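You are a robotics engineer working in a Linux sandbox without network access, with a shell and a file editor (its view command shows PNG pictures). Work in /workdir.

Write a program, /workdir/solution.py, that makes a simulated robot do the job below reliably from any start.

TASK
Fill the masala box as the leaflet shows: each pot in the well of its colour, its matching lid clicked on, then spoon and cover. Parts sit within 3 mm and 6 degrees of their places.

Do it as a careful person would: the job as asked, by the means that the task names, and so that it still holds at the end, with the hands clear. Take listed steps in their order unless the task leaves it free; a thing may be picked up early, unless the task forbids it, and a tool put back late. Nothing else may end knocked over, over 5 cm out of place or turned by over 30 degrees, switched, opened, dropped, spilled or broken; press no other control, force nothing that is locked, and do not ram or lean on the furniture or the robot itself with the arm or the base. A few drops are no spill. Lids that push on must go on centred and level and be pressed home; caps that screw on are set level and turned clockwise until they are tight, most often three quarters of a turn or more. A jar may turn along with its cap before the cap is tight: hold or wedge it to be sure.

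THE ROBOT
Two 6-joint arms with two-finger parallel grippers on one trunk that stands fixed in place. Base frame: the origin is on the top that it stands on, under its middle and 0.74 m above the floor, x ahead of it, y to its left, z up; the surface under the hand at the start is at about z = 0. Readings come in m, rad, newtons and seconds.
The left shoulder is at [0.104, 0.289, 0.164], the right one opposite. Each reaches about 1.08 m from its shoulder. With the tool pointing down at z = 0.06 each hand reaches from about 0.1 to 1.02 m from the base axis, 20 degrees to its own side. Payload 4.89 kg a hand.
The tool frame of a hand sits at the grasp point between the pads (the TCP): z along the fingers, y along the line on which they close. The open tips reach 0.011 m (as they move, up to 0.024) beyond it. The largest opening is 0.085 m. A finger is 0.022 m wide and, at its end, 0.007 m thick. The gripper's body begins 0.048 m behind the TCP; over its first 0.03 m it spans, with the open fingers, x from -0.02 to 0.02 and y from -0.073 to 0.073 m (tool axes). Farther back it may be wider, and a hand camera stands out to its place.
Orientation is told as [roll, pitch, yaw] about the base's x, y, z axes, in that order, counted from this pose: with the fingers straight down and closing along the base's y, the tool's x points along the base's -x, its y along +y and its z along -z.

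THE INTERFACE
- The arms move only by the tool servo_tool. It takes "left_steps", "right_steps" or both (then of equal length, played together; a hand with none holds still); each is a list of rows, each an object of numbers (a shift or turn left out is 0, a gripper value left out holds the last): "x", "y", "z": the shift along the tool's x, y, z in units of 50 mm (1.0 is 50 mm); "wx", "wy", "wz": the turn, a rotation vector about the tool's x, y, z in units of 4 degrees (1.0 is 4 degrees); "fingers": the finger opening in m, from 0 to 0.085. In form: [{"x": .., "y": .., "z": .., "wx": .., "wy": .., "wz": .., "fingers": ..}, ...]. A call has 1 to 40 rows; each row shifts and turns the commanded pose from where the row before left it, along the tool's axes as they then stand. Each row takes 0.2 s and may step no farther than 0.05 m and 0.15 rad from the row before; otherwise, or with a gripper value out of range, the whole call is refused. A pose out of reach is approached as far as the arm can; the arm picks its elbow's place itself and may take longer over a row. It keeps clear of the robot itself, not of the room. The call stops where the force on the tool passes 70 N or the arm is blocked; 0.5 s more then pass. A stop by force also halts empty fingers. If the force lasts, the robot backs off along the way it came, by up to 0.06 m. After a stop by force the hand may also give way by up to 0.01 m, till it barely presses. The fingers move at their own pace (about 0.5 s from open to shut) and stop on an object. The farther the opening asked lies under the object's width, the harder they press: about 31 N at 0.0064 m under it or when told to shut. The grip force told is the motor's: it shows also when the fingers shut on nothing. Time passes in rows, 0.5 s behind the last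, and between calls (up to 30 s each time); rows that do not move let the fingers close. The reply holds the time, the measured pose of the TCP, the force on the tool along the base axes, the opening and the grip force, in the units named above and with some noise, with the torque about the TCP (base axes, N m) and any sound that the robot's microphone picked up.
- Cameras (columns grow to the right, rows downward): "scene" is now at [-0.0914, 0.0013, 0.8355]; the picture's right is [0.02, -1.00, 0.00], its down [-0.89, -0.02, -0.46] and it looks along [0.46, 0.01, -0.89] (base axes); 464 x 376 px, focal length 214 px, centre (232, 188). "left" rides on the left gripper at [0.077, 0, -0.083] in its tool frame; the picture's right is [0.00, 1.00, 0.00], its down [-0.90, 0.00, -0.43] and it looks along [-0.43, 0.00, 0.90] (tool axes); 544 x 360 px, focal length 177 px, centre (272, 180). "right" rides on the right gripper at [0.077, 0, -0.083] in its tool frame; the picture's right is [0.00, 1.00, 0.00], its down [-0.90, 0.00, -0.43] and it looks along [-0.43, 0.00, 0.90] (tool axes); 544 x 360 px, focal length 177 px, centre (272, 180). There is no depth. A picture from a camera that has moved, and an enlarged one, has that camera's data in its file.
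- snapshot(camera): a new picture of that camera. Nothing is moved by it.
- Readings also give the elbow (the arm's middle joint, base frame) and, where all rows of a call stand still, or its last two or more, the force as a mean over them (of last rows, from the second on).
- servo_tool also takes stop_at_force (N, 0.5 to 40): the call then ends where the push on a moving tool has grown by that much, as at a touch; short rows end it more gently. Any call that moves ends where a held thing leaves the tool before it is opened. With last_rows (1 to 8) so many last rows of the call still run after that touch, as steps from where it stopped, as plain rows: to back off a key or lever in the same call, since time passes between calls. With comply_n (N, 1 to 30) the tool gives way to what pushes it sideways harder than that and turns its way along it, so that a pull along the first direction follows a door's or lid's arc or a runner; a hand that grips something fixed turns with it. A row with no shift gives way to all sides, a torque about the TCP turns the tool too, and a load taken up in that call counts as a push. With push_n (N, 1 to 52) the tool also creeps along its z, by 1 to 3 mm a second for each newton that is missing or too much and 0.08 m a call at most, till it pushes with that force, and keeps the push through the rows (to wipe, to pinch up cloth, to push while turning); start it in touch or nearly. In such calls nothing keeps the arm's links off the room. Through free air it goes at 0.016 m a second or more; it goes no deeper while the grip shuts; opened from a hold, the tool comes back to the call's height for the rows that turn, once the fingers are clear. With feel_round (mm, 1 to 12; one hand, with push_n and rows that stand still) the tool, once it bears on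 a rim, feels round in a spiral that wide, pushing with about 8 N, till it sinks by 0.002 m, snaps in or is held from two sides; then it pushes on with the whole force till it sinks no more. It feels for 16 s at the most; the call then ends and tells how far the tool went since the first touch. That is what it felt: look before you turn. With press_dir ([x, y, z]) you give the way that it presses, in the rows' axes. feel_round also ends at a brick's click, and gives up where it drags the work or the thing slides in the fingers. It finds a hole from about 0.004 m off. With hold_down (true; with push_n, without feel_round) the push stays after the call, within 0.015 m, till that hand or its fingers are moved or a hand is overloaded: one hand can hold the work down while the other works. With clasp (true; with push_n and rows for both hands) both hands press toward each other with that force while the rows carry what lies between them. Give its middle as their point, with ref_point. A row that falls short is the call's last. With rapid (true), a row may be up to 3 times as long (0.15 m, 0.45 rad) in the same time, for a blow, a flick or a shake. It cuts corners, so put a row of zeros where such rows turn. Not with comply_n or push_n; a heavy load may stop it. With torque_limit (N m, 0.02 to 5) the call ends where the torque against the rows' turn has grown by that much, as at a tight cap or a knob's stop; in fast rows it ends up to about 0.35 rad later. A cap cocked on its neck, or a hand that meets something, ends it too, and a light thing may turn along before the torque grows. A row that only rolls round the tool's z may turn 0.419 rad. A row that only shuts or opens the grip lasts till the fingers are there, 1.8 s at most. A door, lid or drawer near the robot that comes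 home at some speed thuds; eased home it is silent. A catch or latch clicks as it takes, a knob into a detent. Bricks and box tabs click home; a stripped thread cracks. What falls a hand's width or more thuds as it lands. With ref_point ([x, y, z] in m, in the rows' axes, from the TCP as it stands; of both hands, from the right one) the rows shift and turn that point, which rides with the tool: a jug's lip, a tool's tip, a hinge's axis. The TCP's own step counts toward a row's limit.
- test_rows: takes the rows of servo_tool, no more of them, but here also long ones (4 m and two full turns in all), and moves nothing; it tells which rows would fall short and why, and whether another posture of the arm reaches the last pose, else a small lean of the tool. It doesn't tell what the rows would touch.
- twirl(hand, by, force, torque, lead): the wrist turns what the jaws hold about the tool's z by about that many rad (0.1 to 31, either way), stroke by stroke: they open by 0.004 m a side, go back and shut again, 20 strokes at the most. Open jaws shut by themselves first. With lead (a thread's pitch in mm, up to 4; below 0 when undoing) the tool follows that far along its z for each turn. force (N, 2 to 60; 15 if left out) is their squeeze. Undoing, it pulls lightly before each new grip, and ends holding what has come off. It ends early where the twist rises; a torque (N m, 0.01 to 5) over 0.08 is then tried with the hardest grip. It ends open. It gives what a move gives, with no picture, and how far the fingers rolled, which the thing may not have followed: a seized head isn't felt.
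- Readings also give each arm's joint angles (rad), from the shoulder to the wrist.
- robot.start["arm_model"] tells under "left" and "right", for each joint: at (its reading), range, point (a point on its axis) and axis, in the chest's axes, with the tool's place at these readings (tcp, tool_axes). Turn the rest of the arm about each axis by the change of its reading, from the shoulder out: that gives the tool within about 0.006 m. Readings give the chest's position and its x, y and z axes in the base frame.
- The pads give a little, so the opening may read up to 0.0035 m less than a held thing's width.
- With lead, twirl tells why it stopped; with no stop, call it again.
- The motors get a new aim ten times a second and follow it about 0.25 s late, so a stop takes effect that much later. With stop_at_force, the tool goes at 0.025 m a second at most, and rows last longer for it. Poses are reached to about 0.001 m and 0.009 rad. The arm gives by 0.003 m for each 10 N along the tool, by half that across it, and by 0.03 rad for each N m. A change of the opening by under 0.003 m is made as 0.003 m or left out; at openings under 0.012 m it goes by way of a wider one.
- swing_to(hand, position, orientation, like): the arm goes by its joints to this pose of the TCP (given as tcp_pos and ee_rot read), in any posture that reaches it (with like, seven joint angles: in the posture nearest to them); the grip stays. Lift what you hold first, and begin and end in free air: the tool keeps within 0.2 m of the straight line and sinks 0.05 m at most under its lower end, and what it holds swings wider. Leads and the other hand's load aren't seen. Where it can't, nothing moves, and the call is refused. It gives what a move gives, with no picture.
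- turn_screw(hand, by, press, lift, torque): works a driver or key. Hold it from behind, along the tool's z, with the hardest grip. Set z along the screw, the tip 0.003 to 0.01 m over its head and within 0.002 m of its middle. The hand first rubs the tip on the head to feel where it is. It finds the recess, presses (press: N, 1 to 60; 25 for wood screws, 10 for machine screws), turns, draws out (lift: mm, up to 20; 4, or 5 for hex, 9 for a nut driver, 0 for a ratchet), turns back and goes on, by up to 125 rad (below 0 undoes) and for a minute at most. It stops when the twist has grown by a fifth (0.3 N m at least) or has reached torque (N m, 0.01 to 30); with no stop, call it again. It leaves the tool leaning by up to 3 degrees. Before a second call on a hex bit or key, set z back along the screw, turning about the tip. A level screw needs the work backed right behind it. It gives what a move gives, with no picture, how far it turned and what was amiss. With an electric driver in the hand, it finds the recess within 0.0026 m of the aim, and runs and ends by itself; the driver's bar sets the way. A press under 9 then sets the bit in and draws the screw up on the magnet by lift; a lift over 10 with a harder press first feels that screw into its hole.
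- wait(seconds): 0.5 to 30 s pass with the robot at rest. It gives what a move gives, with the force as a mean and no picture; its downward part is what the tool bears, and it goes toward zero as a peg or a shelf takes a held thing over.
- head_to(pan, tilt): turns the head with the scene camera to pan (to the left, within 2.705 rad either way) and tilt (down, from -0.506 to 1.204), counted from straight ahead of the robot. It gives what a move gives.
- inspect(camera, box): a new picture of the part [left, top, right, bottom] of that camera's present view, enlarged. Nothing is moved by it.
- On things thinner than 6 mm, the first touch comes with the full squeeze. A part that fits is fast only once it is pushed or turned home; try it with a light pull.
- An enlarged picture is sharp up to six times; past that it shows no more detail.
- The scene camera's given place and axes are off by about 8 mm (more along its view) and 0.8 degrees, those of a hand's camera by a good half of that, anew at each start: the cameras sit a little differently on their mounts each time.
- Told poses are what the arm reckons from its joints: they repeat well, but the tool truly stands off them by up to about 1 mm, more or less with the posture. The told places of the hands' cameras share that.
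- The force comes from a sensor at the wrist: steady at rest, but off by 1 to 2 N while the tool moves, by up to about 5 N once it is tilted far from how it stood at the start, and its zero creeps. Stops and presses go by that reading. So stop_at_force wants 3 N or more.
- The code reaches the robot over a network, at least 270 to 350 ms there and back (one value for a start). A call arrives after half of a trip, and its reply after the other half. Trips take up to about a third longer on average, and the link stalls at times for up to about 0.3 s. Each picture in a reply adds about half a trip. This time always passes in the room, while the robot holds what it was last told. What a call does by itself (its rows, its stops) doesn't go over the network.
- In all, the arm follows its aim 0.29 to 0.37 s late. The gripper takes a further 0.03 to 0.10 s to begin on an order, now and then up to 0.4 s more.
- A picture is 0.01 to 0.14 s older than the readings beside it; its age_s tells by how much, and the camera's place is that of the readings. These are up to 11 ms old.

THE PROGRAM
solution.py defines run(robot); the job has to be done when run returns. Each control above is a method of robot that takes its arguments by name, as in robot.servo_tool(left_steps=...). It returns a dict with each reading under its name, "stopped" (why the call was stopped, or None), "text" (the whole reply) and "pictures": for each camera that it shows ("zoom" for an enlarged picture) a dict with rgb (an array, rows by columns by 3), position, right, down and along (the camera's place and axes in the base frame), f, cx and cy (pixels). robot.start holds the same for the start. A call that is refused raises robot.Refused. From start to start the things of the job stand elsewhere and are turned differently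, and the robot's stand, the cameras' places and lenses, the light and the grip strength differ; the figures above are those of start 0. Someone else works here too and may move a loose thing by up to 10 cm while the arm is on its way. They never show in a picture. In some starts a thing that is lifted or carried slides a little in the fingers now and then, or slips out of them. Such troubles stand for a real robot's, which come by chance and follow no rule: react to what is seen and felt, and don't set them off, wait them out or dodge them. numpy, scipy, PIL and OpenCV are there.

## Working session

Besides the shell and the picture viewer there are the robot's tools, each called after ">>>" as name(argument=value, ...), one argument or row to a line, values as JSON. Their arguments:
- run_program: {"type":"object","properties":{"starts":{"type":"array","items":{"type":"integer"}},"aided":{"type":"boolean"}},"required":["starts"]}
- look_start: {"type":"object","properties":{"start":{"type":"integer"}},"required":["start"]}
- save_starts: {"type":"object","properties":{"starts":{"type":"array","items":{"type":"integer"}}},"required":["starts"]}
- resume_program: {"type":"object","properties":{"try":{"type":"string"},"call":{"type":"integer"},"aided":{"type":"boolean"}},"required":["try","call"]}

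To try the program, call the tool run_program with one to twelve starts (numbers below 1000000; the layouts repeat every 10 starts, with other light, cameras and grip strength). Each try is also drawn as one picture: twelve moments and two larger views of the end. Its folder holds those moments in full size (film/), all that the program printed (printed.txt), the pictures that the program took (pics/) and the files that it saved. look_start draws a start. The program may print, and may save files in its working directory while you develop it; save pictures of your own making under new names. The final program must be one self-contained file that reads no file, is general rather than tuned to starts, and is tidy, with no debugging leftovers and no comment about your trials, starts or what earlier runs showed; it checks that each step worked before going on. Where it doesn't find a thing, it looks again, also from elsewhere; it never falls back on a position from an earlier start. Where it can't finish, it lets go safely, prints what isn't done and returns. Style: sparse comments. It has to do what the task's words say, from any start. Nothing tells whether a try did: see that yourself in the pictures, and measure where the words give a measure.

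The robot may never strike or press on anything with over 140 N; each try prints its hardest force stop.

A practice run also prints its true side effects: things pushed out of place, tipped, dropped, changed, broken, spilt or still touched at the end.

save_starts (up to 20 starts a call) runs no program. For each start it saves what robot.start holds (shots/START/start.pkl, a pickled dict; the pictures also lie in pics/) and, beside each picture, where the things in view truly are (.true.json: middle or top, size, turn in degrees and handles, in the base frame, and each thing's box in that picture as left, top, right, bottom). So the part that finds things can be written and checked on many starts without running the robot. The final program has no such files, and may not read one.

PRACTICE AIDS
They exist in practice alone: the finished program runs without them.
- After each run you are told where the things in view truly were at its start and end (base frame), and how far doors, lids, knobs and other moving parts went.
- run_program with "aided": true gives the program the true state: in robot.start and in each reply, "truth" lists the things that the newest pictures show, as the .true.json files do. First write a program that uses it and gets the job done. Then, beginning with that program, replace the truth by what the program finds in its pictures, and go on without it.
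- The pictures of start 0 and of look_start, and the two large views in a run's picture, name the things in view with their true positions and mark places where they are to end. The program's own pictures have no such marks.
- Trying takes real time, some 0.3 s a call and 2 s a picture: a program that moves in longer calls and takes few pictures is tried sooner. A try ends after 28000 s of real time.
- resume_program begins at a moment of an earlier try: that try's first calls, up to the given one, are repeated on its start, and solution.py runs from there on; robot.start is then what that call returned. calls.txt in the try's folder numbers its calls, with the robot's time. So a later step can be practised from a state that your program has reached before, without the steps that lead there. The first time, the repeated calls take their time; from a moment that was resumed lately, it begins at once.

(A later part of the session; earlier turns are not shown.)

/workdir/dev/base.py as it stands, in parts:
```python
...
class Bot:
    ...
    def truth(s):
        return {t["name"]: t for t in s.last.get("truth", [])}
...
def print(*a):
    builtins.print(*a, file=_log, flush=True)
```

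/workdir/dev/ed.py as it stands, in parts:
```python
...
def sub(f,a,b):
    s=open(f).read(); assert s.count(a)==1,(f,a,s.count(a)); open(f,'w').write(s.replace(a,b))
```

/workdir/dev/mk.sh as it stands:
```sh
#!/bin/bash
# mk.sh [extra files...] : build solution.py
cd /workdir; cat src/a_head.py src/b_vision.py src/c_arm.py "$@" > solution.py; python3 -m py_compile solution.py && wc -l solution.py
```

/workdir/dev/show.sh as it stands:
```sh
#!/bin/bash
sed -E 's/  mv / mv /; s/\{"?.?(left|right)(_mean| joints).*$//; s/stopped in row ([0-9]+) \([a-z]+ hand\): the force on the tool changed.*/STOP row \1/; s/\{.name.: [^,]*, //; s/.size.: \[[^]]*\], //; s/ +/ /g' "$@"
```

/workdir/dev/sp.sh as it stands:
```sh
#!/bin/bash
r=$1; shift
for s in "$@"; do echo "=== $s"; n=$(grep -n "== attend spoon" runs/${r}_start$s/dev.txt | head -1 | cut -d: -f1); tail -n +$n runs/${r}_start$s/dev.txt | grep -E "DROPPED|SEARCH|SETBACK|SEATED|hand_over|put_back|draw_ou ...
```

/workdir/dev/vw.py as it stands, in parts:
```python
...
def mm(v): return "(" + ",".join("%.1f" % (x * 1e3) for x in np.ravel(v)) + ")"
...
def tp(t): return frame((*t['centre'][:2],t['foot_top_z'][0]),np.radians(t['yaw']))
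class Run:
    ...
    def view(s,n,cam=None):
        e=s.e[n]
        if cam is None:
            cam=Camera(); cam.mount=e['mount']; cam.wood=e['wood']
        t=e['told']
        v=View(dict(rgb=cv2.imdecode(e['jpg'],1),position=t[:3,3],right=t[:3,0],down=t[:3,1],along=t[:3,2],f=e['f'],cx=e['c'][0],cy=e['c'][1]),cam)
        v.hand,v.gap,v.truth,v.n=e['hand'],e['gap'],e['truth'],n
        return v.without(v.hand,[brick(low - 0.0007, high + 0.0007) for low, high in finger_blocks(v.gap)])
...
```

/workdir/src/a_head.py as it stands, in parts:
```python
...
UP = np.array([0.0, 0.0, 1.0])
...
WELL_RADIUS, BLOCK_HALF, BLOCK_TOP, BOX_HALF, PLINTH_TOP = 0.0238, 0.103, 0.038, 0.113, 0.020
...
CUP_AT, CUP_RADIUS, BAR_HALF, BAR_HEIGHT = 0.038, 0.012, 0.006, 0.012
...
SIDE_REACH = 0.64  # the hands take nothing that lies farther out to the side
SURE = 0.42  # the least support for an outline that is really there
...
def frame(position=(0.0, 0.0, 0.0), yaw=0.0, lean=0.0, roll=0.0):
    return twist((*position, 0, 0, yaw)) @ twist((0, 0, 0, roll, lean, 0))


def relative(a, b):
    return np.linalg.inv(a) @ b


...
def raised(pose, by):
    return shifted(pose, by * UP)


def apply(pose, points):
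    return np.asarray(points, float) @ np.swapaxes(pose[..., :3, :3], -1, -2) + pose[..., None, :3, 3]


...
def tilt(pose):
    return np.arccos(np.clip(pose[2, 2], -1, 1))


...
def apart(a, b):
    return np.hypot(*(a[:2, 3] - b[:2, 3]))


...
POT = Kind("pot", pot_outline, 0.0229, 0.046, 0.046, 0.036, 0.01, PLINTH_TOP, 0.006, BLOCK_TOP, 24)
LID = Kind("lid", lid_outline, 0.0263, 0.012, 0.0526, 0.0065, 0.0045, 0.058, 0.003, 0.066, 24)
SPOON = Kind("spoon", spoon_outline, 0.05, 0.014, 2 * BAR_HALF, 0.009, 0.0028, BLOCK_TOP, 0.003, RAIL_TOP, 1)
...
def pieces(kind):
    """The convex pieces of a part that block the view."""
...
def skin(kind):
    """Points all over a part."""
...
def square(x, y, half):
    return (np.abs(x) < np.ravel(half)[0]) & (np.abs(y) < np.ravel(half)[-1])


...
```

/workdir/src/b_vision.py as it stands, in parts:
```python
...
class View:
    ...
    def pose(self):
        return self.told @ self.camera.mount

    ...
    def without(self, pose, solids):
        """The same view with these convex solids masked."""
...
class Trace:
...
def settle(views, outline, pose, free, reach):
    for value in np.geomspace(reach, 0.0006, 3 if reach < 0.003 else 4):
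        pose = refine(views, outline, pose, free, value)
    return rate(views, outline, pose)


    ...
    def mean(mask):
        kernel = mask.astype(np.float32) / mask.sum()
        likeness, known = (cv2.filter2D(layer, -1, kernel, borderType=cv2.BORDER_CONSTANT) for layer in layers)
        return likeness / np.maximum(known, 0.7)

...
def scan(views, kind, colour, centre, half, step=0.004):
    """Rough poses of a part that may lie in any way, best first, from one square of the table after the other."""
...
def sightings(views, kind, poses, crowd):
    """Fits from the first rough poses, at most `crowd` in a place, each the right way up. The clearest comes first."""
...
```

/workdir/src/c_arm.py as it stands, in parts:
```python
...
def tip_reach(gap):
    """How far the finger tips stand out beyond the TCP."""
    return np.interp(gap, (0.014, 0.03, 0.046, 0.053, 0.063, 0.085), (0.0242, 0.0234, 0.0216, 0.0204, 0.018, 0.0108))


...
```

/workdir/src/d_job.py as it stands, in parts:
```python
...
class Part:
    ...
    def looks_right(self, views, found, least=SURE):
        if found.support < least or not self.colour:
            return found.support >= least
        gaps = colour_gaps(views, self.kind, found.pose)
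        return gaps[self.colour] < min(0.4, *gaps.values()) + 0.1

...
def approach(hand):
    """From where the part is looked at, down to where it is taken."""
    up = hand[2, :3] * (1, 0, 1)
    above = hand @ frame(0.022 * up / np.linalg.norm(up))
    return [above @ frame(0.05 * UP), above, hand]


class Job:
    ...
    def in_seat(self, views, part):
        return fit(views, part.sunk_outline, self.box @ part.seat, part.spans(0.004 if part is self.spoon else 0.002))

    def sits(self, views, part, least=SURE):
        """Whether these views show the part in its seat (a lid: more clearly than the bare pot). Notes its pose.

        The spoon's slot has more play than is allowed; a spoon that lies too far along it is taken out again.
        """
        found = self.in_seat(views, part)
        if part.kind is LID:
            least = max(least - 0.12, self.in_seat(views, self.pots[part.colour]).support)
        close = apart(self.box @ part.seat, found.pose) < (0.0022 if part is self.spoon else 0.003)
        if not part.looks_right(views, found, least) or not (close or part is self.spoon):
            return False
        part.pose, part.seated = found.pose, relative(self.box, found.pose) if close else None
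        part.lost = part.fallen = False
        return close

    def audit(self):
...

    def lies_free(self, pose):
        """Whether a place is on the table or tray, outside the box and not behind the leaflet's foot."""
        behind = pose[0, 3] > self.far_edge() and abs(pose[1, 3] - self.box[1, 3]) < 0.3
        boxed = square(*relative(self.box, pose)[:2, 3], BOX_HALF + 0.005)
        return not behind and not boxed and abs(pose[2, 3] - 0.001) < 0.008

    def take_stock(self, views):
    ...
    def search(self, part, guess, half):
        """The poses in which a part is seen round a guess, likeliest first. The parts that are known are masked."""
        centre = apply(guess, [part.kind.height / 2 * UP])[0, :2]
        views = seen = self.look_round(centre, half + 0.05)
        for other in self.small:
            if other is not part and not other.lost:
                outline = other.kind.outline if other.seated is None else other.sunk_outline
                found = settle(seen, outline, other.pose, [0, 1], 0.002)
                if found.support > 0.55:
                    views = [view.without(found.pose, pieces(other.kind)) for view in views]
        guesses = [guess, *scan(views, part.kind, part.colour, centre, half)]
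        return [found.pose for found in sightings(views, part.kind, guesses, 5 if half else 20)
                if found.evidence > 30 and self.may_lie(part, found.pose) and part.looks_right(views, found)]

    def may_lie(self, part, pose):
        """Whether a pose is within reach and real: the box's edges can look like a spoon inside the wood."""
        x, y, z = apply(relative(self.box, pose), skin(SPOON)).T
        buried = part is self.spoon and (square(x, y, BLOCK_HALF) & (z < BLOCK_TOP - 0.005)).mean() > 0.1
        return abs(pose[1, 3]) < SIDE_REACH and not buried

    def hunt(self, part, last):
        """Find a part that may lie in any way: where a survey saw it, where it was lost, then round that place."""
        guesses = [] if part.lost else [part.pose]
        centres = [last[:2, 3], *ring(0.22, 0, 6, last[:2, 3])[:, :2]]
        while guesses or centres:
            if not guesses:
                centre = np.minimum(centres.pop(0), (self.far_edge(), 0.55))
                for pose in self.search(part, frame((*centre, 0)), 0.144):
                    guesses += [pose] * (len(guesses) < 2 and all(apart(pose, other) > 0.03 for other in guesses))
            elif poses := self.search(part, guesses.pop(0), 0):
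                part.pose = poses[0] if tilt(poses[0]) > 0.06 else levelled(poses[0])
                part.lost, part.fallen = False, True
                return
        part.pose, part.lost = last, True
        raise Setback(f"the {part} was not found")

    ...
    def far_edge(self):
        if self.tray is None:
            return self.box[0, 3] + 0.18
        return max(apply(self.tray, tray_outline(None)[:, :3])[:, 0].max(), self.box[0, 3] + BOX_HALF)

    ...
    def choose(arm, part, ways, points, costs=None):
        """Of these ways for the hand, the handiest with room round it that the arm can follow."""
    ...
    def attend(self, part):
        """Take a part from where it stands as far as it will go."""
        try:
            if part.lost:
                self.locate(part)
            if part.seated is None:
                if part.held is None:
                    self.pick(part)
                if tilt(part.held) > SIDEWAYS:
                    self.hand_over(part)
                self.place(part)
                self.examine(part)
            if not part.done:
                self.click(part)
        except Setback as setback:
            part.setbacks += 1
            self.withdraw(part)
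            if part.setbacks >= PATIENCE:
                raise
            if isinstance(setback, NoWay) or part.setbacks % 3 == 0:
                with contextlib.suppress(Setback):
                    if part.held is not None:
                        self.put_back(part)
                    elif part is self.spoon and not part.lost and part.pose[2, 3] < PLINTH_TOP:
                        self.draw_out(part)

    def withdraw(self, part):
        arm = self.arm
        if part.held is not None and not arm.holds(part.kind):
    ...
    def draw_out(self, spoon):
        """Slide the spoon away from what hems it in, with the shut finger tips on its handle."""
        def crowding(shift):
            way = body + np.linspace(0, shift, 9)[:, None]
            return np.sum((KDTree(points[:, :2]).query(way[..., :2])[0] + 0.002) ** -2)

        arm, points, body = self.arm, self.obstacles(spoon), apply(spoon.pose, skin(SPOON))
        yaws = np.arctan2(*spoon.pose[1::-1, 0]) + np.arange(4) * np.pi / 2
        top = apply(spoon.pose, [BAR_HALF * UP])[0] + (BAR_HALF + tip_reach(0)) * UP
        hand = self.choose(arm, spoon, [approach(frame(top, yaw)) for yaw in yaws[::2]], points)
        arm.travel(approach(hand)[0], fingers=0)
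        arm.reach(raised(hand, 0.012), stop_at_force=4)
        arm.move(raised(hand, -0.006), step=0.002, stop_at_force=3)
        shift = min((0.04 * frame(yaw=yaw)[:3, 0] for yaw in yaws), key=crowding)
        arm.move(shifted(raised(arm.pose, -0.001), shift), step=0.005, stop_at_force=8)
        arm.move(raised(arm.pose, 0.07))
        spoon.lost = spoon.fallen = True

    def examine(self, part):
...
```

View /workdir/v/a.png

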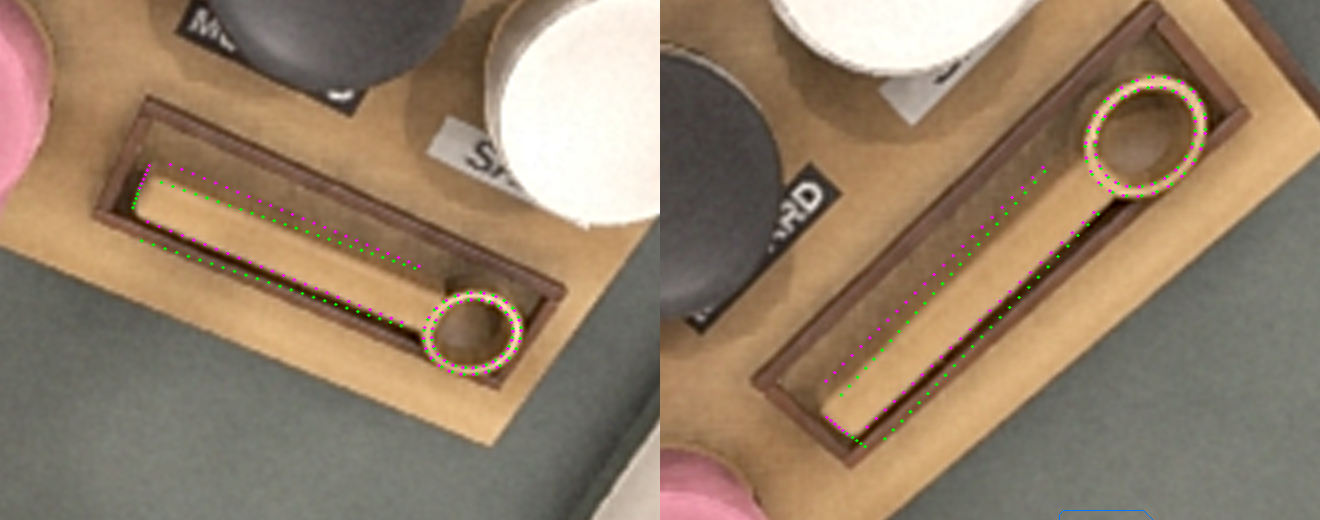

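```bash
cd /workdir; cp -r src old/src7; dev/sp.sh 031 204; cat dev/m7.py dev/m8.py; cat dev/ed.py
```

```text
=== 204
[336] ! the left hand did not arrive (it fell short)
[341] DROPPED spoon at (102,-75,116)
[374] S (263,27) 0.144 v365 7 (285,58,39)t94 true (262,-55,30) f0 y-86 t28
[386] S (292,58) 0 v377 0 true (262,-55,30) f0 y-86 t28
[398] S (256,37) 0 v389 0 true (262,-55,30) f0 y-86 t28
[410] S (483,27) 0.144 v401 21 (528,47,10)t95 true (262,-55,30) f0 y-86 t28
[422] S (535,47) 0 v413 4 (529,50,8)t97 true (262,-55,30) f0 y-86 t28
[422] ! the hand cannot get there with the spoon
[422] == draw_out spoon
[422] ! the hand cannot get there with the spoon
[422] ! the hand cannot get there with the spoon
[422] == draw_out spoon
[422] ! the hand cannot get there with the spoon
[422] ! the hand cannot get there with the spoon
[422] == draw_out spoon
[422] ! the hand cannot get there with the spoon
[422] ! the hand cannot get there with the spoon
[422] == draw_out spoon
[422] ! the hand cannot get there with the spoon
[422] ! the hand cannot get there with the spoon
[422] == draw_out spoon
[422] ! the hand cannot get there with the spoon
[422] ! the hand cannot get there with the spoon
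[422] == draw_out spoon
[422] ! the hand cannot get there with the spoon
[422] ! the hand cannot get there with the spoon
[422] == draw_out spoon
[422] ! the hand cannot get there with the spoon
[422] ! dev limit
from vw import *
import re,os
cases=[]
for d in sorted(glob.glob('/workdir/runs/0[23][0289]_*')):
    if not os.path.exists(d+'/dev.txt'): continue
    for l in open(d+'/dev.txt'):
        m=re.search(r'SEARCH \d+s spoon \(([-\d.]+),([-\d.]+)\) 0 views \[([\d, ]+)\].*true \(([-\d.,]+)\) f(-?\d+) y(-?\d+) t(\d+)',l)
        if m: cases.append((os.path.basename(d),eval(m[3]),(float(m[1]),float(m[2])),np.array(eval(m[4])),int(m[6]),int(m[7])))
runs={}
for name,ns,c,T,yaw,tl in cases[int(sys.argv[1])::2]:
    if np.hypot(*(T[:2]-c))>30 or (len(sys.argv)>2 and tl!=90): continue
    if name not in runs: runs={name:Run(name)}
    V=[runs[name].view(n) for n in ns]; t=time.time()
    fits=sightings(V,SPOON,scan(V,SPOON,'',np.array(c)/1e3,0),20); f=fits[0]
    other=[g for g in fits if g.pose[:3,2]@f.pose[:3,2]<0.7][:1]
    print(name[1:3],name[9:],ns[0],'true t%d'%tl,'got t%.0f'%np.degrees(tilt(f.pose)),'err',mm(apply(f.pose,[SPOON.height/2*UP])-T/1e3),'q%.2f e%.0f'%(f.support,f.evidence),*['next t%.0f e%.0f'%(np.degrees(tilt(g.pose)),g.evidence) for g in other],'%.0fs'%(time.time()-t),'BAD' if abs(np.degrees(tilt(f.pose))-tl)>20 else '',flush=True)
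from vw import *
ims=[]
for name,n0,c in (('030_start204',817,(192,-41)),('030_start206',383,(348,-50))):
    r=Run(name); V=[r.view(n0+3*k) for k in range(4)]
    fits=sightings(V,SPOON,scan(V,SPOON,'',np.array(c)/1e3,0),20)
    f=[f for f in fits if abs(tilt(f.pose)-1.57)<0.5][0]; print(ps(f.pose),f.pose[:3,:3],f.support)
    for v in V:
        im=draw(v,[(spoon_outline,f.pose)],3); u=((v.pixels(apply(f.pose,[(0.01,0,0.007)]))[0]+.5)*3).astype(int)
        ims.append(np.pad(im,((300,300),(300,300),(0,0)))[u[1]+300-260:u[1]+300+260,u[0]+300-260:u[0]+300+260])
cv2.imwrite('/workdir/v/a.png',cv2.resize(np.vstack([np.hstack(ims[:4]),np.hstack(ims[4:])]),None,fx=.7,fy=.7,interpolation=cv2.INTER_AREA)[...,::-1])
H,V,A,J=('/workdir/src/'+f for f in ('a_head.py','b_vision.py','c_arm.py','d_job.py'))
def sub(f,a,b):
    s=open(f).read(); assert s.count(a)==1,(f,a,s.count(a)); open(f,'w').write(s.replace(a,b))
```

```bash
cd /workdir; awk -F'[][ ]' '$2>=325 && $2<=342' runs/031_start204/dev.txt | dev/show.sh | cut -c1-200 | head -30; cd dev; python3 vw.py 2 1.2 031_start204 365 368 371 374
```

```text
[325 673s] mv l 13 stop_at_force=3 (261.2,145.0,94.2) 0.00 0.00 -0.00 F [-0.2, 0.9, 0.6] gap 0.0 24.3 STOP touch 
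[326 676s] mv l 9 (261.5,144.4,92.6) -0.00 0.00 -0.00 F [-6.2, 2.9, 28.6] gap 0.0 24.4 {'heard': 'snap'}
[327 677s] mv l 2 (261.4,145.1,132.4) 0.00 0.00 -0.00 F [0.0, 0.6, -0.4] gap 0.0 27.5 
[327 677s] == attend spoon
[328 677s] chose 0s left (266.5,504.6,35.8)y2.8 t18.9 room (12.4) r (298.5) rel -19
[329 682s] mv l 14 (283.5,506.9,105.3) -0.00 0.33 0.05 F [0.1, 0.9, 0.5] gap 0.0229 0.1 
[330 682s] fit 330 (263.9,504.0,4.2)y3.2 t0.0 q0.73 n102 moved (-1.0,-0.6,1.0)
[331 685s] mv l 2 stop_at_force=5 (266.2,504.9,59.1) -0.00 0.33 0.06 F [0.0, 0.8, 0.5] gap 0.0229 0.1 
[332 688s] mv l 8 stop_at_force=4 (266.6,505.5,36.5) -0.00 0.33 0.06 F [0.2, 1.1, 0.5] gap 0.0229 0.1 
[333 688s] fit 333 (263.7,503.9,4.1)y3.2 t0.0 q0.73 n94 moved (-0.1,-0.1,-0.0)
[334 690s] mv l 1 (266.7,505.5,36.5) -0.00 0.33 0.06 F [0.2, 0.9, 0.5] gap 0.0121 33.3 
[335 692s] mv l 5 (281.9,506.0,106.1) 0.00 0.33 0.06 F [-0.1, 0.7, -0.8] gap 0.0121 34.0 
[336 695s] mv l 16 (206.5,419.5,119.9) 0.00 0.33 -0.48 F [-0.3, 1.4, 0.0] gap 0.0121 33.5 {'left hand out of reach, approached as fa': "row 7 (row 7: the arm would meet the robot's body; short by 0.01
[336 695s] SETBACK the left hand did not arrive (it fell short)
[337 697s] mv l 5 (220.5,411.9,188.9) 0.00 0.33 -0.48 F [-0.5, 1.7, -0.1] gap 0.0121 34.0 
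[337 697s] == attend spoon
[338 697s] chose 0s left (263.5,39.9,70.3)y-85.6 t18.9 room (1.6) r (503.9) rel -19
[339 701s] mv l 16 (269.9,-13.2,117.3) -0.00 0.33 -1.49 F [-0.7, 1.7, 0.3] gap 0.0121 33.0 
[340 702s] mv l 1 (259.6,-24.5,117.1) -0.00 0.33 -1.49 F [-0.8, 1.7, -0.4] gap 0.0121 33.5 
[341 704s] mv l 1 (259.1,-24.6,116.8) -0.00 0.33 -1.49 F [-1.1, 1.5, 0.2] gap 0.0229 0.1 
[341 704s] DROPPED spoon at (102.1,-75.8,116.8)
[341 704s] SETBACK dropped on purpose
[342 706s] mv l 5 (261.2,-40.3,186.5) -0.00 0.33 -1.49 F [-1.5, 1.2, 0.1] gap 0.0229 0.1 
[342 706s] == attend spoon
[342 706s] == survey 1
[342 706s] == audit
```

View /workdir/v/a.png

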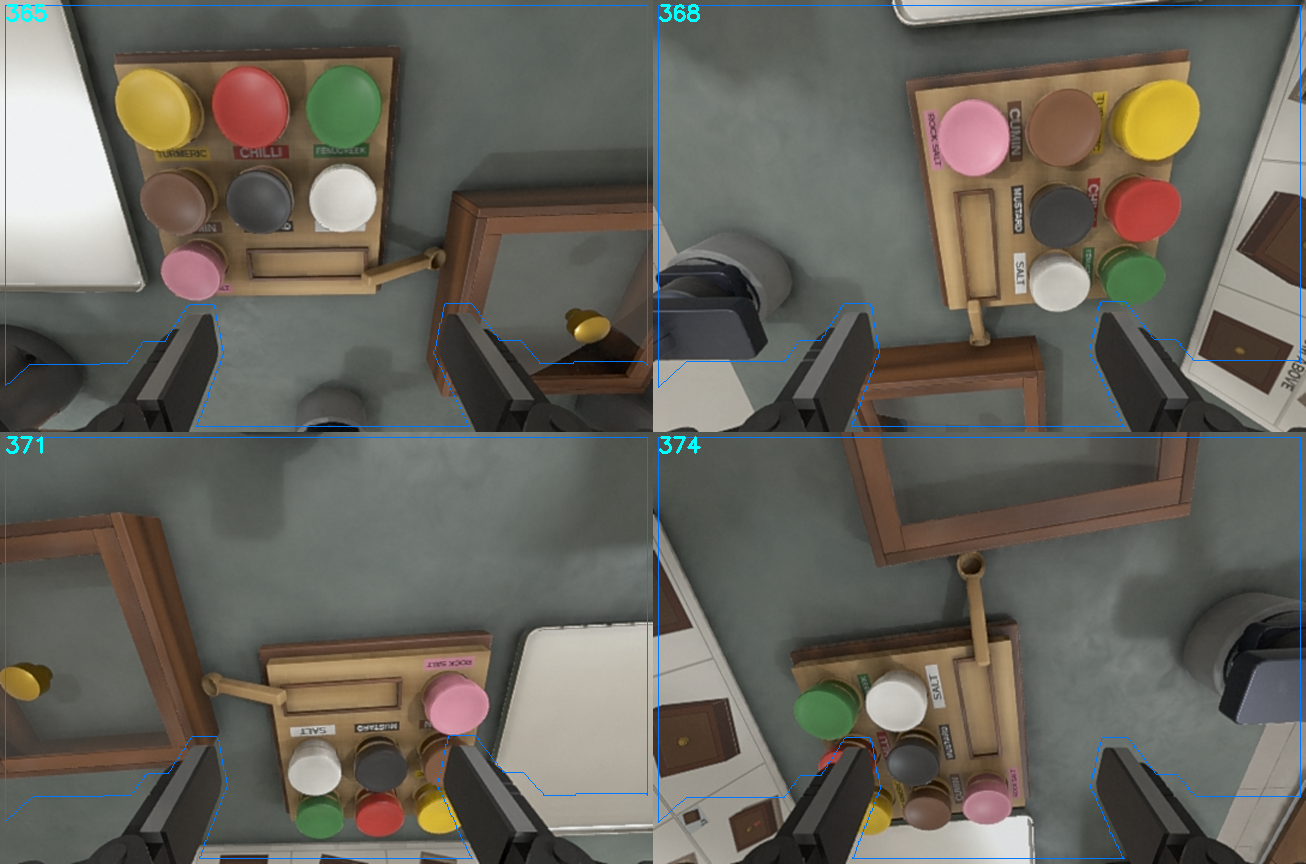

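```bash
cd /workdir/dev; cat > n2.py <<'EOF'
from vw import *
r=Run('031_start204'); V=[r.view(n) for n in (365,368,371,374)]
t=time.time()
G=scan(V,SPOON,'',np.array([.263,.027]),0.144); print(len(G),time.time()-t)
T=np.array([.262,-.055,.030])
mid=lambda p: apply(p,[SPOON.height/2*UP])[0]
for i,p in enumerate(G):
    if i<14 or (np.linalg.norm(mid(p)-T)<0.015 and i<3000 and abs(p[1,0])>0.7 and p[2,2]>0.5): print(i,mm(mid(p)),'t%.0f'%np.degrees(tilt(p)),np.round(p[:3,0],2))
pickle.dump(G,open('/tmp/G.pkl','wb'))
F=sightings(V,SPOON,G,5)
for f in F[:12]: print(mm(mid(f.pose)),'t%.0f'%np.degrees(tilt(f.pose)),'q%.2f e%.0f'%(f.support,f.evidence))
EOF
python3 n2.py | head -60
```

```text
17613 132.72719740867615
0 (237.0,21.0,34.5) t90 [0.   1.   0.07]
1 (237.0,33.0,41.5) t90 [-0.   -1.    0.07]
2 (233.0,53.0,34.5) t90 [0.   1.   0.07]
3 (285.0,57.0,41.5) t90 [-0.   -1.    0.07]
4 (233.0,21.0,34.5) t90 [0.   1.   0.07]
5 (249.0,33.0,41.5) t90 [-0.   -1.    0.07]
6 (233.0,53.0,34.5) t90 [0.   1.   0.07]
7 (249.0,33.0,34.5) t90 [0.   1.   0.07]
8 (233.0,61.0,41.5) t90 [-0.   -1.    0.07]
9 (233.0,61.0,34.5) t90 [ 0.19 -0.98  0.07]
10 (233.0,29.0,27.5) t90 [ 0.19 -0.98  0.07]
11 (233.0,33.0,34.5) t90 [-0.   -1.    0.07]
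12 (289.0,45.0,34.5) t90 [-0.   -1.    0.07]
13 (289.0,41.0,41.5) t90 [0.   1.   0.07]
96 (261.0,-59.0,37.1) t34 [-0.   -0.83 -0.56]
100 (261.0,-59.0,31.1) t17 [-0.   -0.96 -0.3 ]
111 (257.0,-55.0,24.1) t17 [ 0.19 -0.94 -0.3 ]
218 (261.0,-59.0,37.1) t34 [ 0.16 -0.81 -0.56]
235 (261.0,-51.0,36.0) t34 [0.   0.83 0.56]
361 (261.0,-51.0,30.5) t17 [0.   0.96 0.3 ]
420 (261.0,-51.0,37.5) t17 [-0.19  0.94  0.3 ]
506 (261.0,-55.0,30.0) t0 [-0. -1.  0.]
605 (261.0,-51.0,36.0) t34 [-0.16  0.81  0.56]
700 (261.0,-55.0,37.0) t0 [0. 1. 0.]
764 (261.0,-55.0,30.0) t0 [-0.2   0.98  0.  ]
783 (261.0,-55.0,30.0) t0 [-0.2  -0.98  0.  ]
788 (249.0,-55.0,24.1) t17 [ 0.37 -0.88 -0.3 ]
800 (261.0,-59.0,37.5) t17 [-0.   -0.96  0.3 ]
844 (261.0,-55.0,38.1) t17 [-0.19 -0.94 -0.3 ]
846 (269.0,-59.0,37.1) t34 [-0.16 -0.81 -0.56]
853 (253.0,-47.0,23.5) t17 [-0.37  0.88  0.3 ]
882 (253.0,-51.0,23.0) t0 [-0.38  0.92  0.  ]
1031 (253.0,-59.0,37.1) t34 [ 0.32 -0.76 -0.56]
1168 (261.0,-47.0,24.1) t17 [ 0.    0.96 -0.3 ]
1349 (261.0,-55.0,30.0) t0 [0.2  0.98 0.  ]
1465 (269.0,-47.0,23.5) t17 [0.19 0.94 0.3 ]
1515 (261.0,-63.0,31.1) t17 [-0.19  0.94 -0.3 ]
1670 (257.0,-59.0,30.5) t17 [ 0.19 -0.94  0.3 ]
1765 (257.0,-47.0,38.1) t17 [-0.53  0.79 -0.3 ]
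1768 (265.0,-51.0,36.0) t34 [0.16 0.81 0.56]
1842 (261.0,-51.0,30.0) t0 [-0.56  0.83  0.  ]
1871 (261.0,-51.0,24.1) t17 [ 0.19  0.94 -0.3 ]
2933 (261.0,-51.0,37.5) t17 [0.37 0.88 0.3 ]
(237.4,21.9,35.4) t95 q0.54 e105
(285.9,58.4,38.4) t93 q0.54 e102
(235.2,50.5,35.0) t94 q0.53 e99
(232.2,63.3,35.3) t110 q0.54 e92
(234.6,49.3,33.5) t98 q0.53 e93
(287.1,53.8,38.2) t82 q0.52 e93
(289.3,51.8,39.4) t112 q0.53 e91
(234.5,50.3,35.6) t78 q0.52 e92
(288.6,40.3,39.5) t83 q0.52 e91
(235.8,21.9,34.4) t79 q0.51 e87
(236.0,20.7,34.7) t163 q0.49 e78
(238.1,34.7,39.2) t77 q0.49 e78
```

```bash
cd /workdir/dev; cat > n3.py <<'EOF'
# cache wide spoon scans
from vw import *
import re,os
cases=[]
for d in sorted(glob.glob('/workdir/runs/0[23][01289]_*')):
    if not os.path.exists(d+'/dev.txt') or not os.path.exists(d+'/views.pkl'): continue
    for l in open(d+'/dev.txt'):
        m=re.search(r'SEARCH \d+s spoon \(([-\d.]+),([-\d.]+)\) 0.144 views \[([\d, ]+)\].*true \(([-\d.,]+)\) f(-?\d+) y(-?\d+) t(\d+)',l)
        if m:
            c=(float(m[1]),float(m[2])); T=np.array(eval(m[4]))
            if np.abs(T[:2]-c).max()<160: cases.append((os.path.basename(d),eval(m[3]),c,T,int(m[6]),int(m[7])))
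def load(name,ns):
    r=Run(name); V=[r.view(n) for n in ns]; tr=V[-1].truth
    for n,t in tr.items():
        k=POT if n.endswith(' pot') else LID if n.endswith(' lid') else None
        if k and t['tilt']<10: V=[v.without(tp(t),pieces(k)) for v in V]
    return V,tp(tr['masala box base'])
if __name__=='__main__':
    print(len(cases))
    for name,ns,c,T,yaw,tl in cases[int(sys.argv[1])::2]:
        f=f'/tmp/scan_{name}_{ns[0]}.pkl'
        if os.path.exists(f): continue
        V,box=load(name,ns); t=time.time()
        pickle.dump(scan(V,SPOON,'',np.array(c)/1e3,0.144)[:4000],open(f,'wb')); print(name,ns[0],T,tl,'%.0fs'%(time.time()-t),flush=True)
EOF
(python3 n3.py 0 > /tmp/n3a.log 2>&1 &) ; timeout 570 python3 n3.py 1; cat /tmp/n3a.log
```

```text
23
029_start200 371 [337.  31.  48.] 12 97s
029_start201 623 [233. -36.  45.] 180 91s
029_start201 747 [233. -36.  45.] 180 94s
029_start204 515 [310. -35.  37.] 39 114s
030_start200 353 [207.  22.  34.] 34 100s
23
022_start7 535 [272.  21.  76.] 0 87s
029_start201 555 [233. -36.  45.] 180 112s
029_start201 685 [234. -36.  45.] 180 95s
029_start204 400 [264. -53.  31.] 29 106s
029_start206 443 [248.  46.  45.] 0 108s
```

```bash
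cd /workdir/dev; (python3 n3.py 1 > /tmp/n3b.log 2>&1 &); cat > /tmp/e.py <<'EOF'
from ed import *
sub(J,'''        The spoon's slot has more play than is allowed; a spoon that lies too far along it is taken out again.
        """
        found = self.in_seat(views, part)
        if part.kind is LID:
            least = max(least - 0.12, self.in_seat(views, self.pots[part.colour]).support)
        close = apart(self.box @ part.seat, found.pose) < (0.0022 if part is self.spoon else 0.003)
        if not part.looks_right(views, found, least) or not (close or part is self.spoon):
            return False
        part.pose, part.seated = found.pose, relative(self.box, found.pose) if close else None
        part.lost = part.fallen = False
        return close
''','''        The spoon's slot has more play than is allowed; a spoon that lands too far along it is taken out again.
        """
        found = self.in_seat(views, part)
        miss = apart(self.box @ part.seat, found.pose)
        if part.kind is LID:
            least = max(least - 0.12, self.in_seat(views, self.pots[part.colour]).support)
        if not part.looks_right(views, found, least) or miss > (0.006 if part is self.spoon else 0.003):
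            return False
        if part is not self.spoon or part.seated is not None or miss < 0.0022:
            part.seated = relative(self.box, found.pose)
        part.pose, part.lost, part.fallen = found.pose, False, False
        return part.seated is not None
''')
sub(J,'''        yaws = np.arctan2(*spoon.pose[1::-1, 0]) + np.arange(4) * np.pi / 2
        top = apply(spoon.pose, [BAR_HALF * UP])[0] + (BAR_HALF + tip_reach(0)) * UP
        hand = self.choose(arm, spoon, [approach(frame(top, yaw)) for yaw in yaws[::2]], points)
''','''        yaws = np.arctan2(*spoon.pose[1::-1, 0]) + np.arange(4) * np.pi / 2
        top = apply(spoon.pose, [BAR_HALF * UP])[0] + BAR_HALF * UP
        ways = [approach(frame(top, yaw, lean) @ frame((-0.011 * np.sign(lean), 0, tip_reach(0))))
                for yaw in yaws[::2] for lean in (0, 0.3, -0.3, 0.55, -0.55)]
        hand = self.choose(arm, spoon, ways, points)
''')
EOF
python3 /tmp/e.py; sleep 500; cat /tmp/n3a.log /tmp/n3b.log
```

```text
23
022_start7 535 [272.  21.  76.] 0 87s
029_start201 555 [233. -36.  45.] 180 112s
029_start201 685 [234. -36.  45.] 180 95s
029_start204 400 [264. -53.  31.] 29 106s
029_start206 443 [248.  46.  45.] 0 108s
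030_start201 376 [289.  15.  37.] 40 118s
030_start204 389 [267. -50.  32.] 31 93s
030_start204 502 [310. -38.  35.] 36 93s
030_start204 614 [305. -11.  45.] 0 123s
030_start206 750 [277.  85.  39.] 43 110s
23
030_start201 636 [234. -21.  44.] 90 108s
030_start204 445 [236.  22.  45.] 0 106s
030_start204 558 [260. -44.  34.] 35 110s
030_start206 512 [247.  68.  45.] 180 125sTraceback (most recent call last):
  File "/tmp/e.py", line 1, in <module>
    from ed import *
ModuleNotFoundError: No module named 'ed'
```

```bash
cd /workdir/dev; PYTHONPATH=. python3 /tmp/e.py; cat > n4.py <<'EOF'
from n3 import *
def may(box,pose,deep):
    x, y, z = apply(relative(box, pose), skin(SPOON)).T
    return (square(x, y, BLOCK_HALF) & (z < BLOCK_TOP - deep)).mean() <= 0.1
mid=lambda p: apply(p,[SPOON.height/2*UP])[0]
for name,ns,c,T,yaw,tl in cases[int(sys.argv[1])::2]:
    f=f'/tmp/scan_{name}_{ns[0]}.pkl'
    if not os.path.exists(f): continue
    G=pickle.load(open(f,'rb')); V,box=load(name,ns); out=[]
    for pre,crowd,deep in ((0,5,0.005),(0.004,5,0.004),(0.003,3,0.003)):
        g=[p for p in G[:1500] if not pre or may(box,p,pre)]
        F=[f for f in sightings(V,SPOON,g,crowd) if f.evidence>30 and f.support>=SURE and may(box,f.pose,deep)]
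        gs=[]
        for f in F:
            if all(apart(f.pose,o.pose)>0.03 for o in gs): gs.append(f)
        k=[i for i,f in enumerate(gs) if np.linalg.norm(mid(f.pose)-T/1e3)<0.02]
        out.append('%s/%d %s'%(k[0] if k else '-',len(gs),'q%.2f'%gs[k[0]].support if k else ''))
    print(name[1:3],name[9:],ns[0],T,tl,' | '.join(out),flush=True)
EOF
sleep 200; cat /tmp/n3b.log | tail -3; pgrep -f n3.py
```

```text
030_start206 512 [247.  68.  45.] 180 125s
030_start206 806 [233. -51.  62.] 157 97s
031_start206 450 [251.  47.  45.] 0 118s
```

```bash
cd /workdir/dev; (python3 n4.py 0 > /tmp/n4a.log 2>&1 &); timeout 560 python3 n4.py 1; cat /tmp/n4a.log
```

```text
29 200 371 [337.  31.  48.] 12 0/3 q0.63 | 0/7 q0.63 | 0/7 q0.63
29 201 623 [233. -36.  45.] 180 0/4 q0.62 | 0/8 q0.62 | 0/7 q0.62
29 201 747 [233. -36.  45.] 180 0/3 q0.61 | 0/8 q0.61 | 0/5 q0.61
29 204 515 [310. -35.  37.] 39 0/3 q0.61 | 0/7 q0.61 | 0/7 q0.61
30 200 353 [207.  22.  34.] 34 0/2 q0.59 | 0/6 q0.59 | 0/5 q0.59
30 201 636 [234. -21.  44.] 90 0/3 q0.61 | 0/7 q0.61 | 0/7 q0.60
30 204 445 [236.  22.  45.] 0 0/2 q0.66 | 0/4 q0.66 | 0/4 q0.66
30 204 558 [260. -44.  34.] 35 0/5 q0.60 | 0/7 q0.60 | 0/9 q0.60
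30 206 512 [247.  68.  45.] 180 0/3 q0.57 | 0/9 q0.57 | 0/7 q0.57
30 206 806 [233. -51.  62.] 157 0/4 q0.56 | 0/4 q0.64 | 1/8 q0.56
31 206 450 [251.  47.  45.] 0 0/5 q0.71 | 0/10 q0.71 | 0/12 q0.71
22 7 535 [272.  21.  76.] 0 -/3  | -/5  | -/6 
29 201 555 [233. -36.  45.] 180 1/4 q0.60 | 1/8 q0.60 | 0/10 q0.60
29 201 685 [234. -36.  45.] 180 0/3 q0.62 | 0/6 q0.62 | 0/6 q0.62
29 204 400 [264. -53.  31.] 29 0/4 q0.62 | 0/4 q0.62 | 0/4 q0.62
29 206 443 [248.  46.  45.] 0 0/3 q0.71 | 0/5 q0.71 | 0/6 q0.71
30 201 376 [289.  15.  37.] 40 0/4 q0.66 | 0/8 q0.66 | 0/9 q0.66
30 204 389 [267. -50.  32.] 31 0/4 q0.63 | 0/4 q0.63 | 0/5 q0.63
30 204 502 [310. -38.  35.] 36 0/4 q0.59 | 0/7 q0.59 | 0/7 q0.59
30 204 614 [305. -11.  45.] 0 0/2 q0.68 | 0/4 q0.68 | 0/6 q0.68
30 206 750 [277.  85.  39.] 43 3/6 q0.49 | 1/6 q0.49 | 1/8 q0.49
31 204 365 [262. -55.  30.] 28 0/5 q0.62 | 0/5 q0.62 | 0/5 q0.62
```

```bash
cd /workdir/dev; cat > n5.py <<'EOF'
from n3 import *
def may(box,pose,deep):
    x, y, z = apply(relative(box, pose), skin(SPOON)).T
    return (square(x, y, BLOCK_HALF) & (z < BLOCK_TOP - deep)).mean() <= 0.1
mid=lambda p: apply(p,[SPOON.height/2*UP])[0]
hard=[c for c in cases if (c[0][1:3],c[0][9:],c[1][0]) in (('31','204',365),('30','206',750),('30','206',806),('29','201',555),('22','7',535),('29','204',400),('30','204',389),('30','204',558))]
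def load2(name,ns,pots):
    r=Run(name); seen=V=[r.view(n) for n in ns]; tr=V[-1].truth; sup=[]
    for n,t in tr.items():
        if n.endswith(' lid') and t['tilt']<10:
            f=settle(seen,lid_outline,tp(t),[0,1],0.002); sup.append(round(f.support,2))
            if f.support>0.55:
                V=[v.without(f.pose,pieces(LID)) for v in V]
                if pots: V=[v.without(raised(f.pose,POT.seat-LID.seat),pieces(POT)) for v in V]
    return V,tp(tr['masala box base']),sup
for name,ns,c,T,yaw,tl in hard:
    pots=int(sys.argv[1]); f=f'/tmp/scan{pots}_{name}_{ns[0]}.pkl'
    V,box,sup=load2(name,ns,pots); out=[]
    if not os.path.exists(f): pickle.dump(scan(V,SPOON,'',np.array(c)/1e3,0.144)[:4000],open(f,'wb'))
    G=pickle.load(open(f,'rb'))
    for pre,crowd,deep in ((0,5,0.005),(0.004,5,0.004),(0.003,3,0.003)):
        g=[p for p in G[:1500] if not pre or may(box,p,pre)]
        F=[f for f in sightings(V,SPOON,g,crowd) if f.evidence>30 and f.support>=SURE and may(box,f.pose,deep)]
        gs=[]
        for f in F:
            if all(apart(f.pose,o.pose)>0.03 for o in gs): gs.append(f)
        k=[i for i,f in enumerate(gs) if np.linalg.norm(mid(f.pose)-T/1e3)<0.02]
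        out.append('%s/%d %s'%(k[0] if k else '-',len(gs),'q%.2f'%gs[k[0]].support if k else ''))
    print(pots,name[1:3],name[9:],ns[0],T,tl,' | '.join(out),np.array(sup),flush=True)
EOF
(python3 n5.py 0 > /tmp/n5a.log 2>&1 &); python3 n5.py 1 > /tmp/n5b.log 2>&1; sleep 60; cat /tmp/n5a.log /tmp/n5b.log
```

```text
Still running in the background as job /tmp/bash_jobs.1000/6aae1635a360 (pid 9530).
```

```bash
cat /tmp/n5a.log /tmp/n5b.log
```

```text
0 22 7 535 [272.  21.  76.] 0 2/6 q0.51 | 3/6 q0.51 | 2/7 q0.51 [0.66 0.58 0.53 0.52 0.77 0.04 0.52]
0 29 201 555 [233. -36.  45.] 180 0/4 q0.62 | 0/9 q0.62 | 0/8 q0.62 [0.61 0.62 0.63 0.49 0.55 0.79]
0 29 204 400 [264. -53.  31.] 29 0/5 q0.62 | 0/4 q0.62 | 0/5 q0.62 [0.69 0.62 0.57 0.56 0.5  0.77]
0 30 204 389 [267. -50.  32.] 31 0/4 q0.63 | 0/5 q0.63 | 0/5 q0.63 [0.68 0.62 0.57 0.56 0.52 0.77]
0 30 204 558 [260. -44.  34.] 35 0/7 q0.60 | 0/8 q0.60 | 0/8 q0.60 [0.64 0.63 0.59 0.56 0.5  0.78]
0 30 206 750 [277.  85.  39.] 43 2/6 q0.49 | 1/6 q0.49 | 1/8 q0.49 [0.67 0.65 0.59 0.57 0.03 0.54]
0 30 206 806 [233. -51.  62.] 157 0/4 q0.67 | 0/4 q0.67 | 0/7 q0.67 [0.7  0.64 0.62 0.56 0.03 0.52]
0 31 204 365 [262. -55.  30.] 28 -/3  | 0/4 q0.62 | 0/6 q0.62 [0.68 0.61 0.57 0.57 0.53 0.77]
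1 22 7 535 [272.  21.  76.] 0 2/6 q0.51 | 3/6 q0.51 | 2/8 q0.51 [0.66 0.58 0.53 0.52 0.77 0.04 0.52]
1 29 201 555 [233. -36.  45.] 180 1/5 q0.60 | 1/9 q0.60 | 0/10 q0.60 [0.61 0.62 0.63 0.49 0.55 0.79]
1 29 204 400 [264. -53.  31.] 29 0/5 q0.62 | 0/4 q0.62 | 0/5 q0.62 [0.69 0.62 0.57 0.56 0.5  0.77]
1 30 204 389 [267. -50.  32.] 31 0/4 q0.63 | 0/5 q0.63 | 0/5 q0.63 [0.68 0.62 0.57 0.56 0.52 0.77]
1 30 204 558 [260. -44.  34.] 35 0/7 q0.60 | 0/7 q0.60 | 0/10 q0.60 [0.64 0.63 0.59 0.56 0.5  0.78]
1 30 206 750 [277.  85.  39.] 43 2/6 q0.49 | 1/6 q0.49 | 1/8 q0.49 [0.67 0.65 0.59 0.57 0.03 0.54]
1 30 206 806 [233. -51.  62.] 157 0/5 q0.67 | 0/4 q0.67 | 0/7 q0.66 [0.7  0.64 0.62 0.56 0.03 0.52]
1 31 204 365 [262. -55.  30.] 28 0/4 q0.62 | 0/4 q0.62 | 0/5 q0.62 [0.68 0.61 0.57 0.57 0.53 0.77]
```

```bash
cd /workdir/dev; cat > /tmp/e.py <<'EOF'
from ed import *
sub(J,'''    def lies_free(self, pose):
        """Whether a place is on the table or tray, outside the box and not behind the leaflet's foot."""
        behind = pose[0, 3] > self.far_edge() and abs(pose[1, 3] - self.box[1, 3]) < 0.3
        boxed = square(*relative(self.box, pose)[:2, 3], BOX_HALF + 0.005)
        return not behind and not boxed and abs(pose[2, 3] - 0.001) < 0.008
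''','''    def in_reach(self, pose):
        """Whether a place is neither behind the leaflet's foot nor too far out to the side."""
        behind = pose[0, 3] > self.far_edge() and abs(pose[1, 3] - self.box[1, 3]) < 0.3
        return not behind and abs(pose[1, 3]) < SIDE_REACH

    def lies_free(self, pose):
        """Whether a place is on the table or tray, outside the box."""
        boxed = square(*relative(self.box, pose)[:2, 3], BOX_HALF + 0.005)
        return self.in_reach(pose) and not boxed and abs(pose[2, 3] - 0.001) < 0.008
''')
sub(J,'''        guesses = [guess, *scan(views, part.kind, part.colour, centre, half)]
        return [found.pose for found in sightings(views, part.kind, guesses, 5 if half else 20)
''','''        guesses = [pose for pose in (guess, *scan(views, part.kind, part.colour, centre, half)[:3000])
                   if self.may_lie(part, pose)]
        return [found.pose for found in sightings(views, part.kind, guesses, 4 if half else 20)
''')
sub(J,'''(z < BLOCK_TOP - 0.005)).mean() > 0.1
        return abs(pose[1, 3]) < SIDE_REACH and not buried
''','''(z < BLOCK_TOP - 0.003)).mean() > 0.1
        return self.in_reach(pose) and not buried
''')
sub(J,'''(len(guesses) < 2 and''','''(len(guesses) < 3 and''')
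sub(J,'''                        self.draw_out(part)

''','''                        self.draw_out(part)
                part.lost |= part.held is None and part.seated is None

''')
sub(J,'''        spoon.lost = spoon.fallen = True
''','''        spoon.fallen = True
''')
EOF
PYTHONPATH=. python3 /tmp/e.py; grep -n "SIDE_REACH" ../src/*.py
cat > n6.py <<'EOF'
from vw import *
import re,os
def may(box,pose,deep):
    x, y, z = apply(relative(box, pose), skin(SPOON)).T
    return (square(x, y, BLOCK_HALF) & (z < BLOCK_TOP - deep)).mean() <= 0.1
cases=[]
for d in sorted(glob.glob('/workdir/runs/0[23][019]_*')):
    if not os.path.exists(d+'/dev.txt') or not os.path.exists(d+'/views.pkl'): continue
    for l in open(d+'/dev.txt'):
        m=re.search(r'SEARCH \d+s spoon \(([-\d.]+),([-\d.]+)\) 0 views \[([\d, ]+)\].*true \(([-\d.,]+)\) f(-?\d+) y(-?\d+) t(\d+)',l)
        if m: cases.append((os.path.basename(d),eval(m[3]),(float(m[1]),float(m[2])),np.array(eval(m[4])),int(m[6]),int(m[7])))
runs={}
for name,ns,c,T,yaw,tl in cases[int(sys.argv[1])::2]:
    if np.hypot(*(T[:2]-c))>30: continue
    if name not in runs: runs={name:Run(name)}
    V=[runs[name].view(n) for n in ns]; box=tp(V[-1].truth['masala box base'])
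    G=[p for p in scan(V,SPOON,'',np.array(c)/1e3,0) if may(box,p,0.003)]
    fits=[f for f in sightings(V,SPOON,G,20) if may(box,f.pose,0.003)]; f=fits[0]
    print(name[1:3],name[9:],ns[0],'true t%d'%tl,'got t%.0f'%np.degrees(tilt(f.pose)),'err',mm(apply(f.pose,[SPOON.height/2*UP])-T/1e3),'q%.2f'%(f.support),'BAD' if abs(np.degrees(tilt(f.pose))-tl)>20 else '',flush=True)
EOF
(python3 n6.py 0 > /tmp/n6a.log 2>&1 &); timeout 500 python3 n6.py 1; sleep 20; cat /tmp/n6a.log
```

```text
../src/a_head.py:30:SIDE_REACH = 0.64  # the hands take nothing that lies farther out to the side
../src/d_job.py:283:        return not behind and abs(pose[1, 3]) < SIDE_REACH
29 201 372 true t90 got t90 err (1.6,0.7,2.3) q0.59 
29 201 496 true t0 got t1 err (0.3,0.1,0.8) q0.73 
29 201 635 true t180 got t179 err (1.1,0.4,-0.1) q0.56 
29 201 759 true t180 got t179 err (1.1,0.3,-0.1) q0.57 
29 204 457 true t180 got t179 err (-0.6,-1.1,-0.0) q0.71 
29 206 399 true t0 got t1 err (-0.3,1.2,0.8) q0.79 
30 200 365 true t34 got t35 err (0.6,-0.1,0.7) q0.72 
30 200 467 true t90 got t91 err (0.4,0.4,1.2) q0.59 
30 201 388 true t40 got t40 err (1.1,-0.1,1.0) q0.71 
30 201 481 true t90 got t91 err (0.8,0.3,1.0) q0.63 
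30 201 577 true t90 got t91 err (1.0,-0.3,1.8) q0.63 
30 201 693 true t0 got t1 err (1.2,-0.3,1.1) q0.80 
30 204 457 true t0 got t1 err (-0.4,-0.6,1.3) q0.71 
30 204 570 true t35 got t35 err (-0.7,-0.8,1.2) q0.66 
30 204 670 true t90 got t90 err (-0.1,-1.2,0.9) q0.66 
30 204 769 true t90 got t91 err (-0.5,-0.2,2.9) q0.64 
30 204 865 true t90 got t88 err (-0.2,-1.1,0.6) q0.61 
30 206 454 true t90 got t90 err (0.0,1.3,0.4) q0.57 
30 206 583 true t0 got t2 err (0.2,1.0,1.6) q0.74 
30 206 692 true t180 got t179 err (-0.5,1.4,-0.5) q0.71 
30 206 818 true t157 got t158 err (-0.1,0.5,-0.7) q0.66 
31 201 397 true t0 got t1 err (0.9,0.1,0.7) q0.80 
31 206 392 true t180 got t179 err (-0.5,0.9,-0.4) q0.68 
31 206 506 true t0 got t5 err (0.5,0.3,3.2) q0.64 
31 206 606 true t41 got t42 err (-0.7,1.4,0.7) q0.69 
29 200 383 true t12 got t12 err (0.2,-0.0,0.9) q0.65 
29 201 438 true t90 got t92 err (0.1,-0.1,0.9) q0.57 
29 201 567 true t180 got t179 err (1.1,0.6,-0.2) q0.57 
29 201 697 true t180 got t179 err (0.4,0.3,-0.2) q0.57 
29 204 412 true t29 got t30 err (-0.5,-1.3,0.7) q0.63 
29 204 527 true t39 got t39 err (-0.5,-1.2,0.4) q0.64 
29 206 455 true t0 got t1 err (-0.5,0.5,0.8) q0.72 
30 200 409 true t90 got t90 err (0.4,0.4,1.0) q0.55 
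30 200 533 true t90 got t91 err (0.3,0.3,1.2) q0.60 
30 201 432 true t90 got t91 err (0.8,-0.1,2.1) q0.63 
30 201 529 true t90 got t91 err (-0.1,-0.1,2.2) q0.63 
30 201 648 true t90 got t90 err (1.3,-0.0,0.9) q0.59 
30 204 401 true t31 got t32 err (-1.0,-0.8,0.8) q0.63 
30 204 514 true t36 got t37 err (-0.7,-0.7,0.9) q0.66 
30 204 626 true t0 got t1 err (-0.6,-1.0,0.9) q0.69 
30 204 719 true t90 got t90 err (-0.8,-0.5,3.1) q0.63 
30 204 817 true t90 got t89 err (-0.3,-1.0,0.8) q0.63 
30 206 383 true t90 got t91 err (0.2,0.8,2.4) q0.60 
30 206 524 true t180 got t179 err (-0.5,1.2,-0.3) q0.58 
30 206 627 true t180 got t179 err (0.2,0.9,-0.4) q0.71 
30 206 762 true t43 got t44 err (-0.8,1.3,0.9) q0.69 
31 200 351 true t0 got t1 err (0.9,-0.4,1.3) q0.77 
31 206 462 true t0 got t1 err (-0.6,1.5,0.7) q0.72 
31 206 550 true t0 got t1 err (-0.3,1.1,0.6) q0.79 
```

```bash
cd /workdir; dev/mk.sh src/d_job.py dev/wrap.py dev/d_spoon.py
```

```text
1700 solution.py
```

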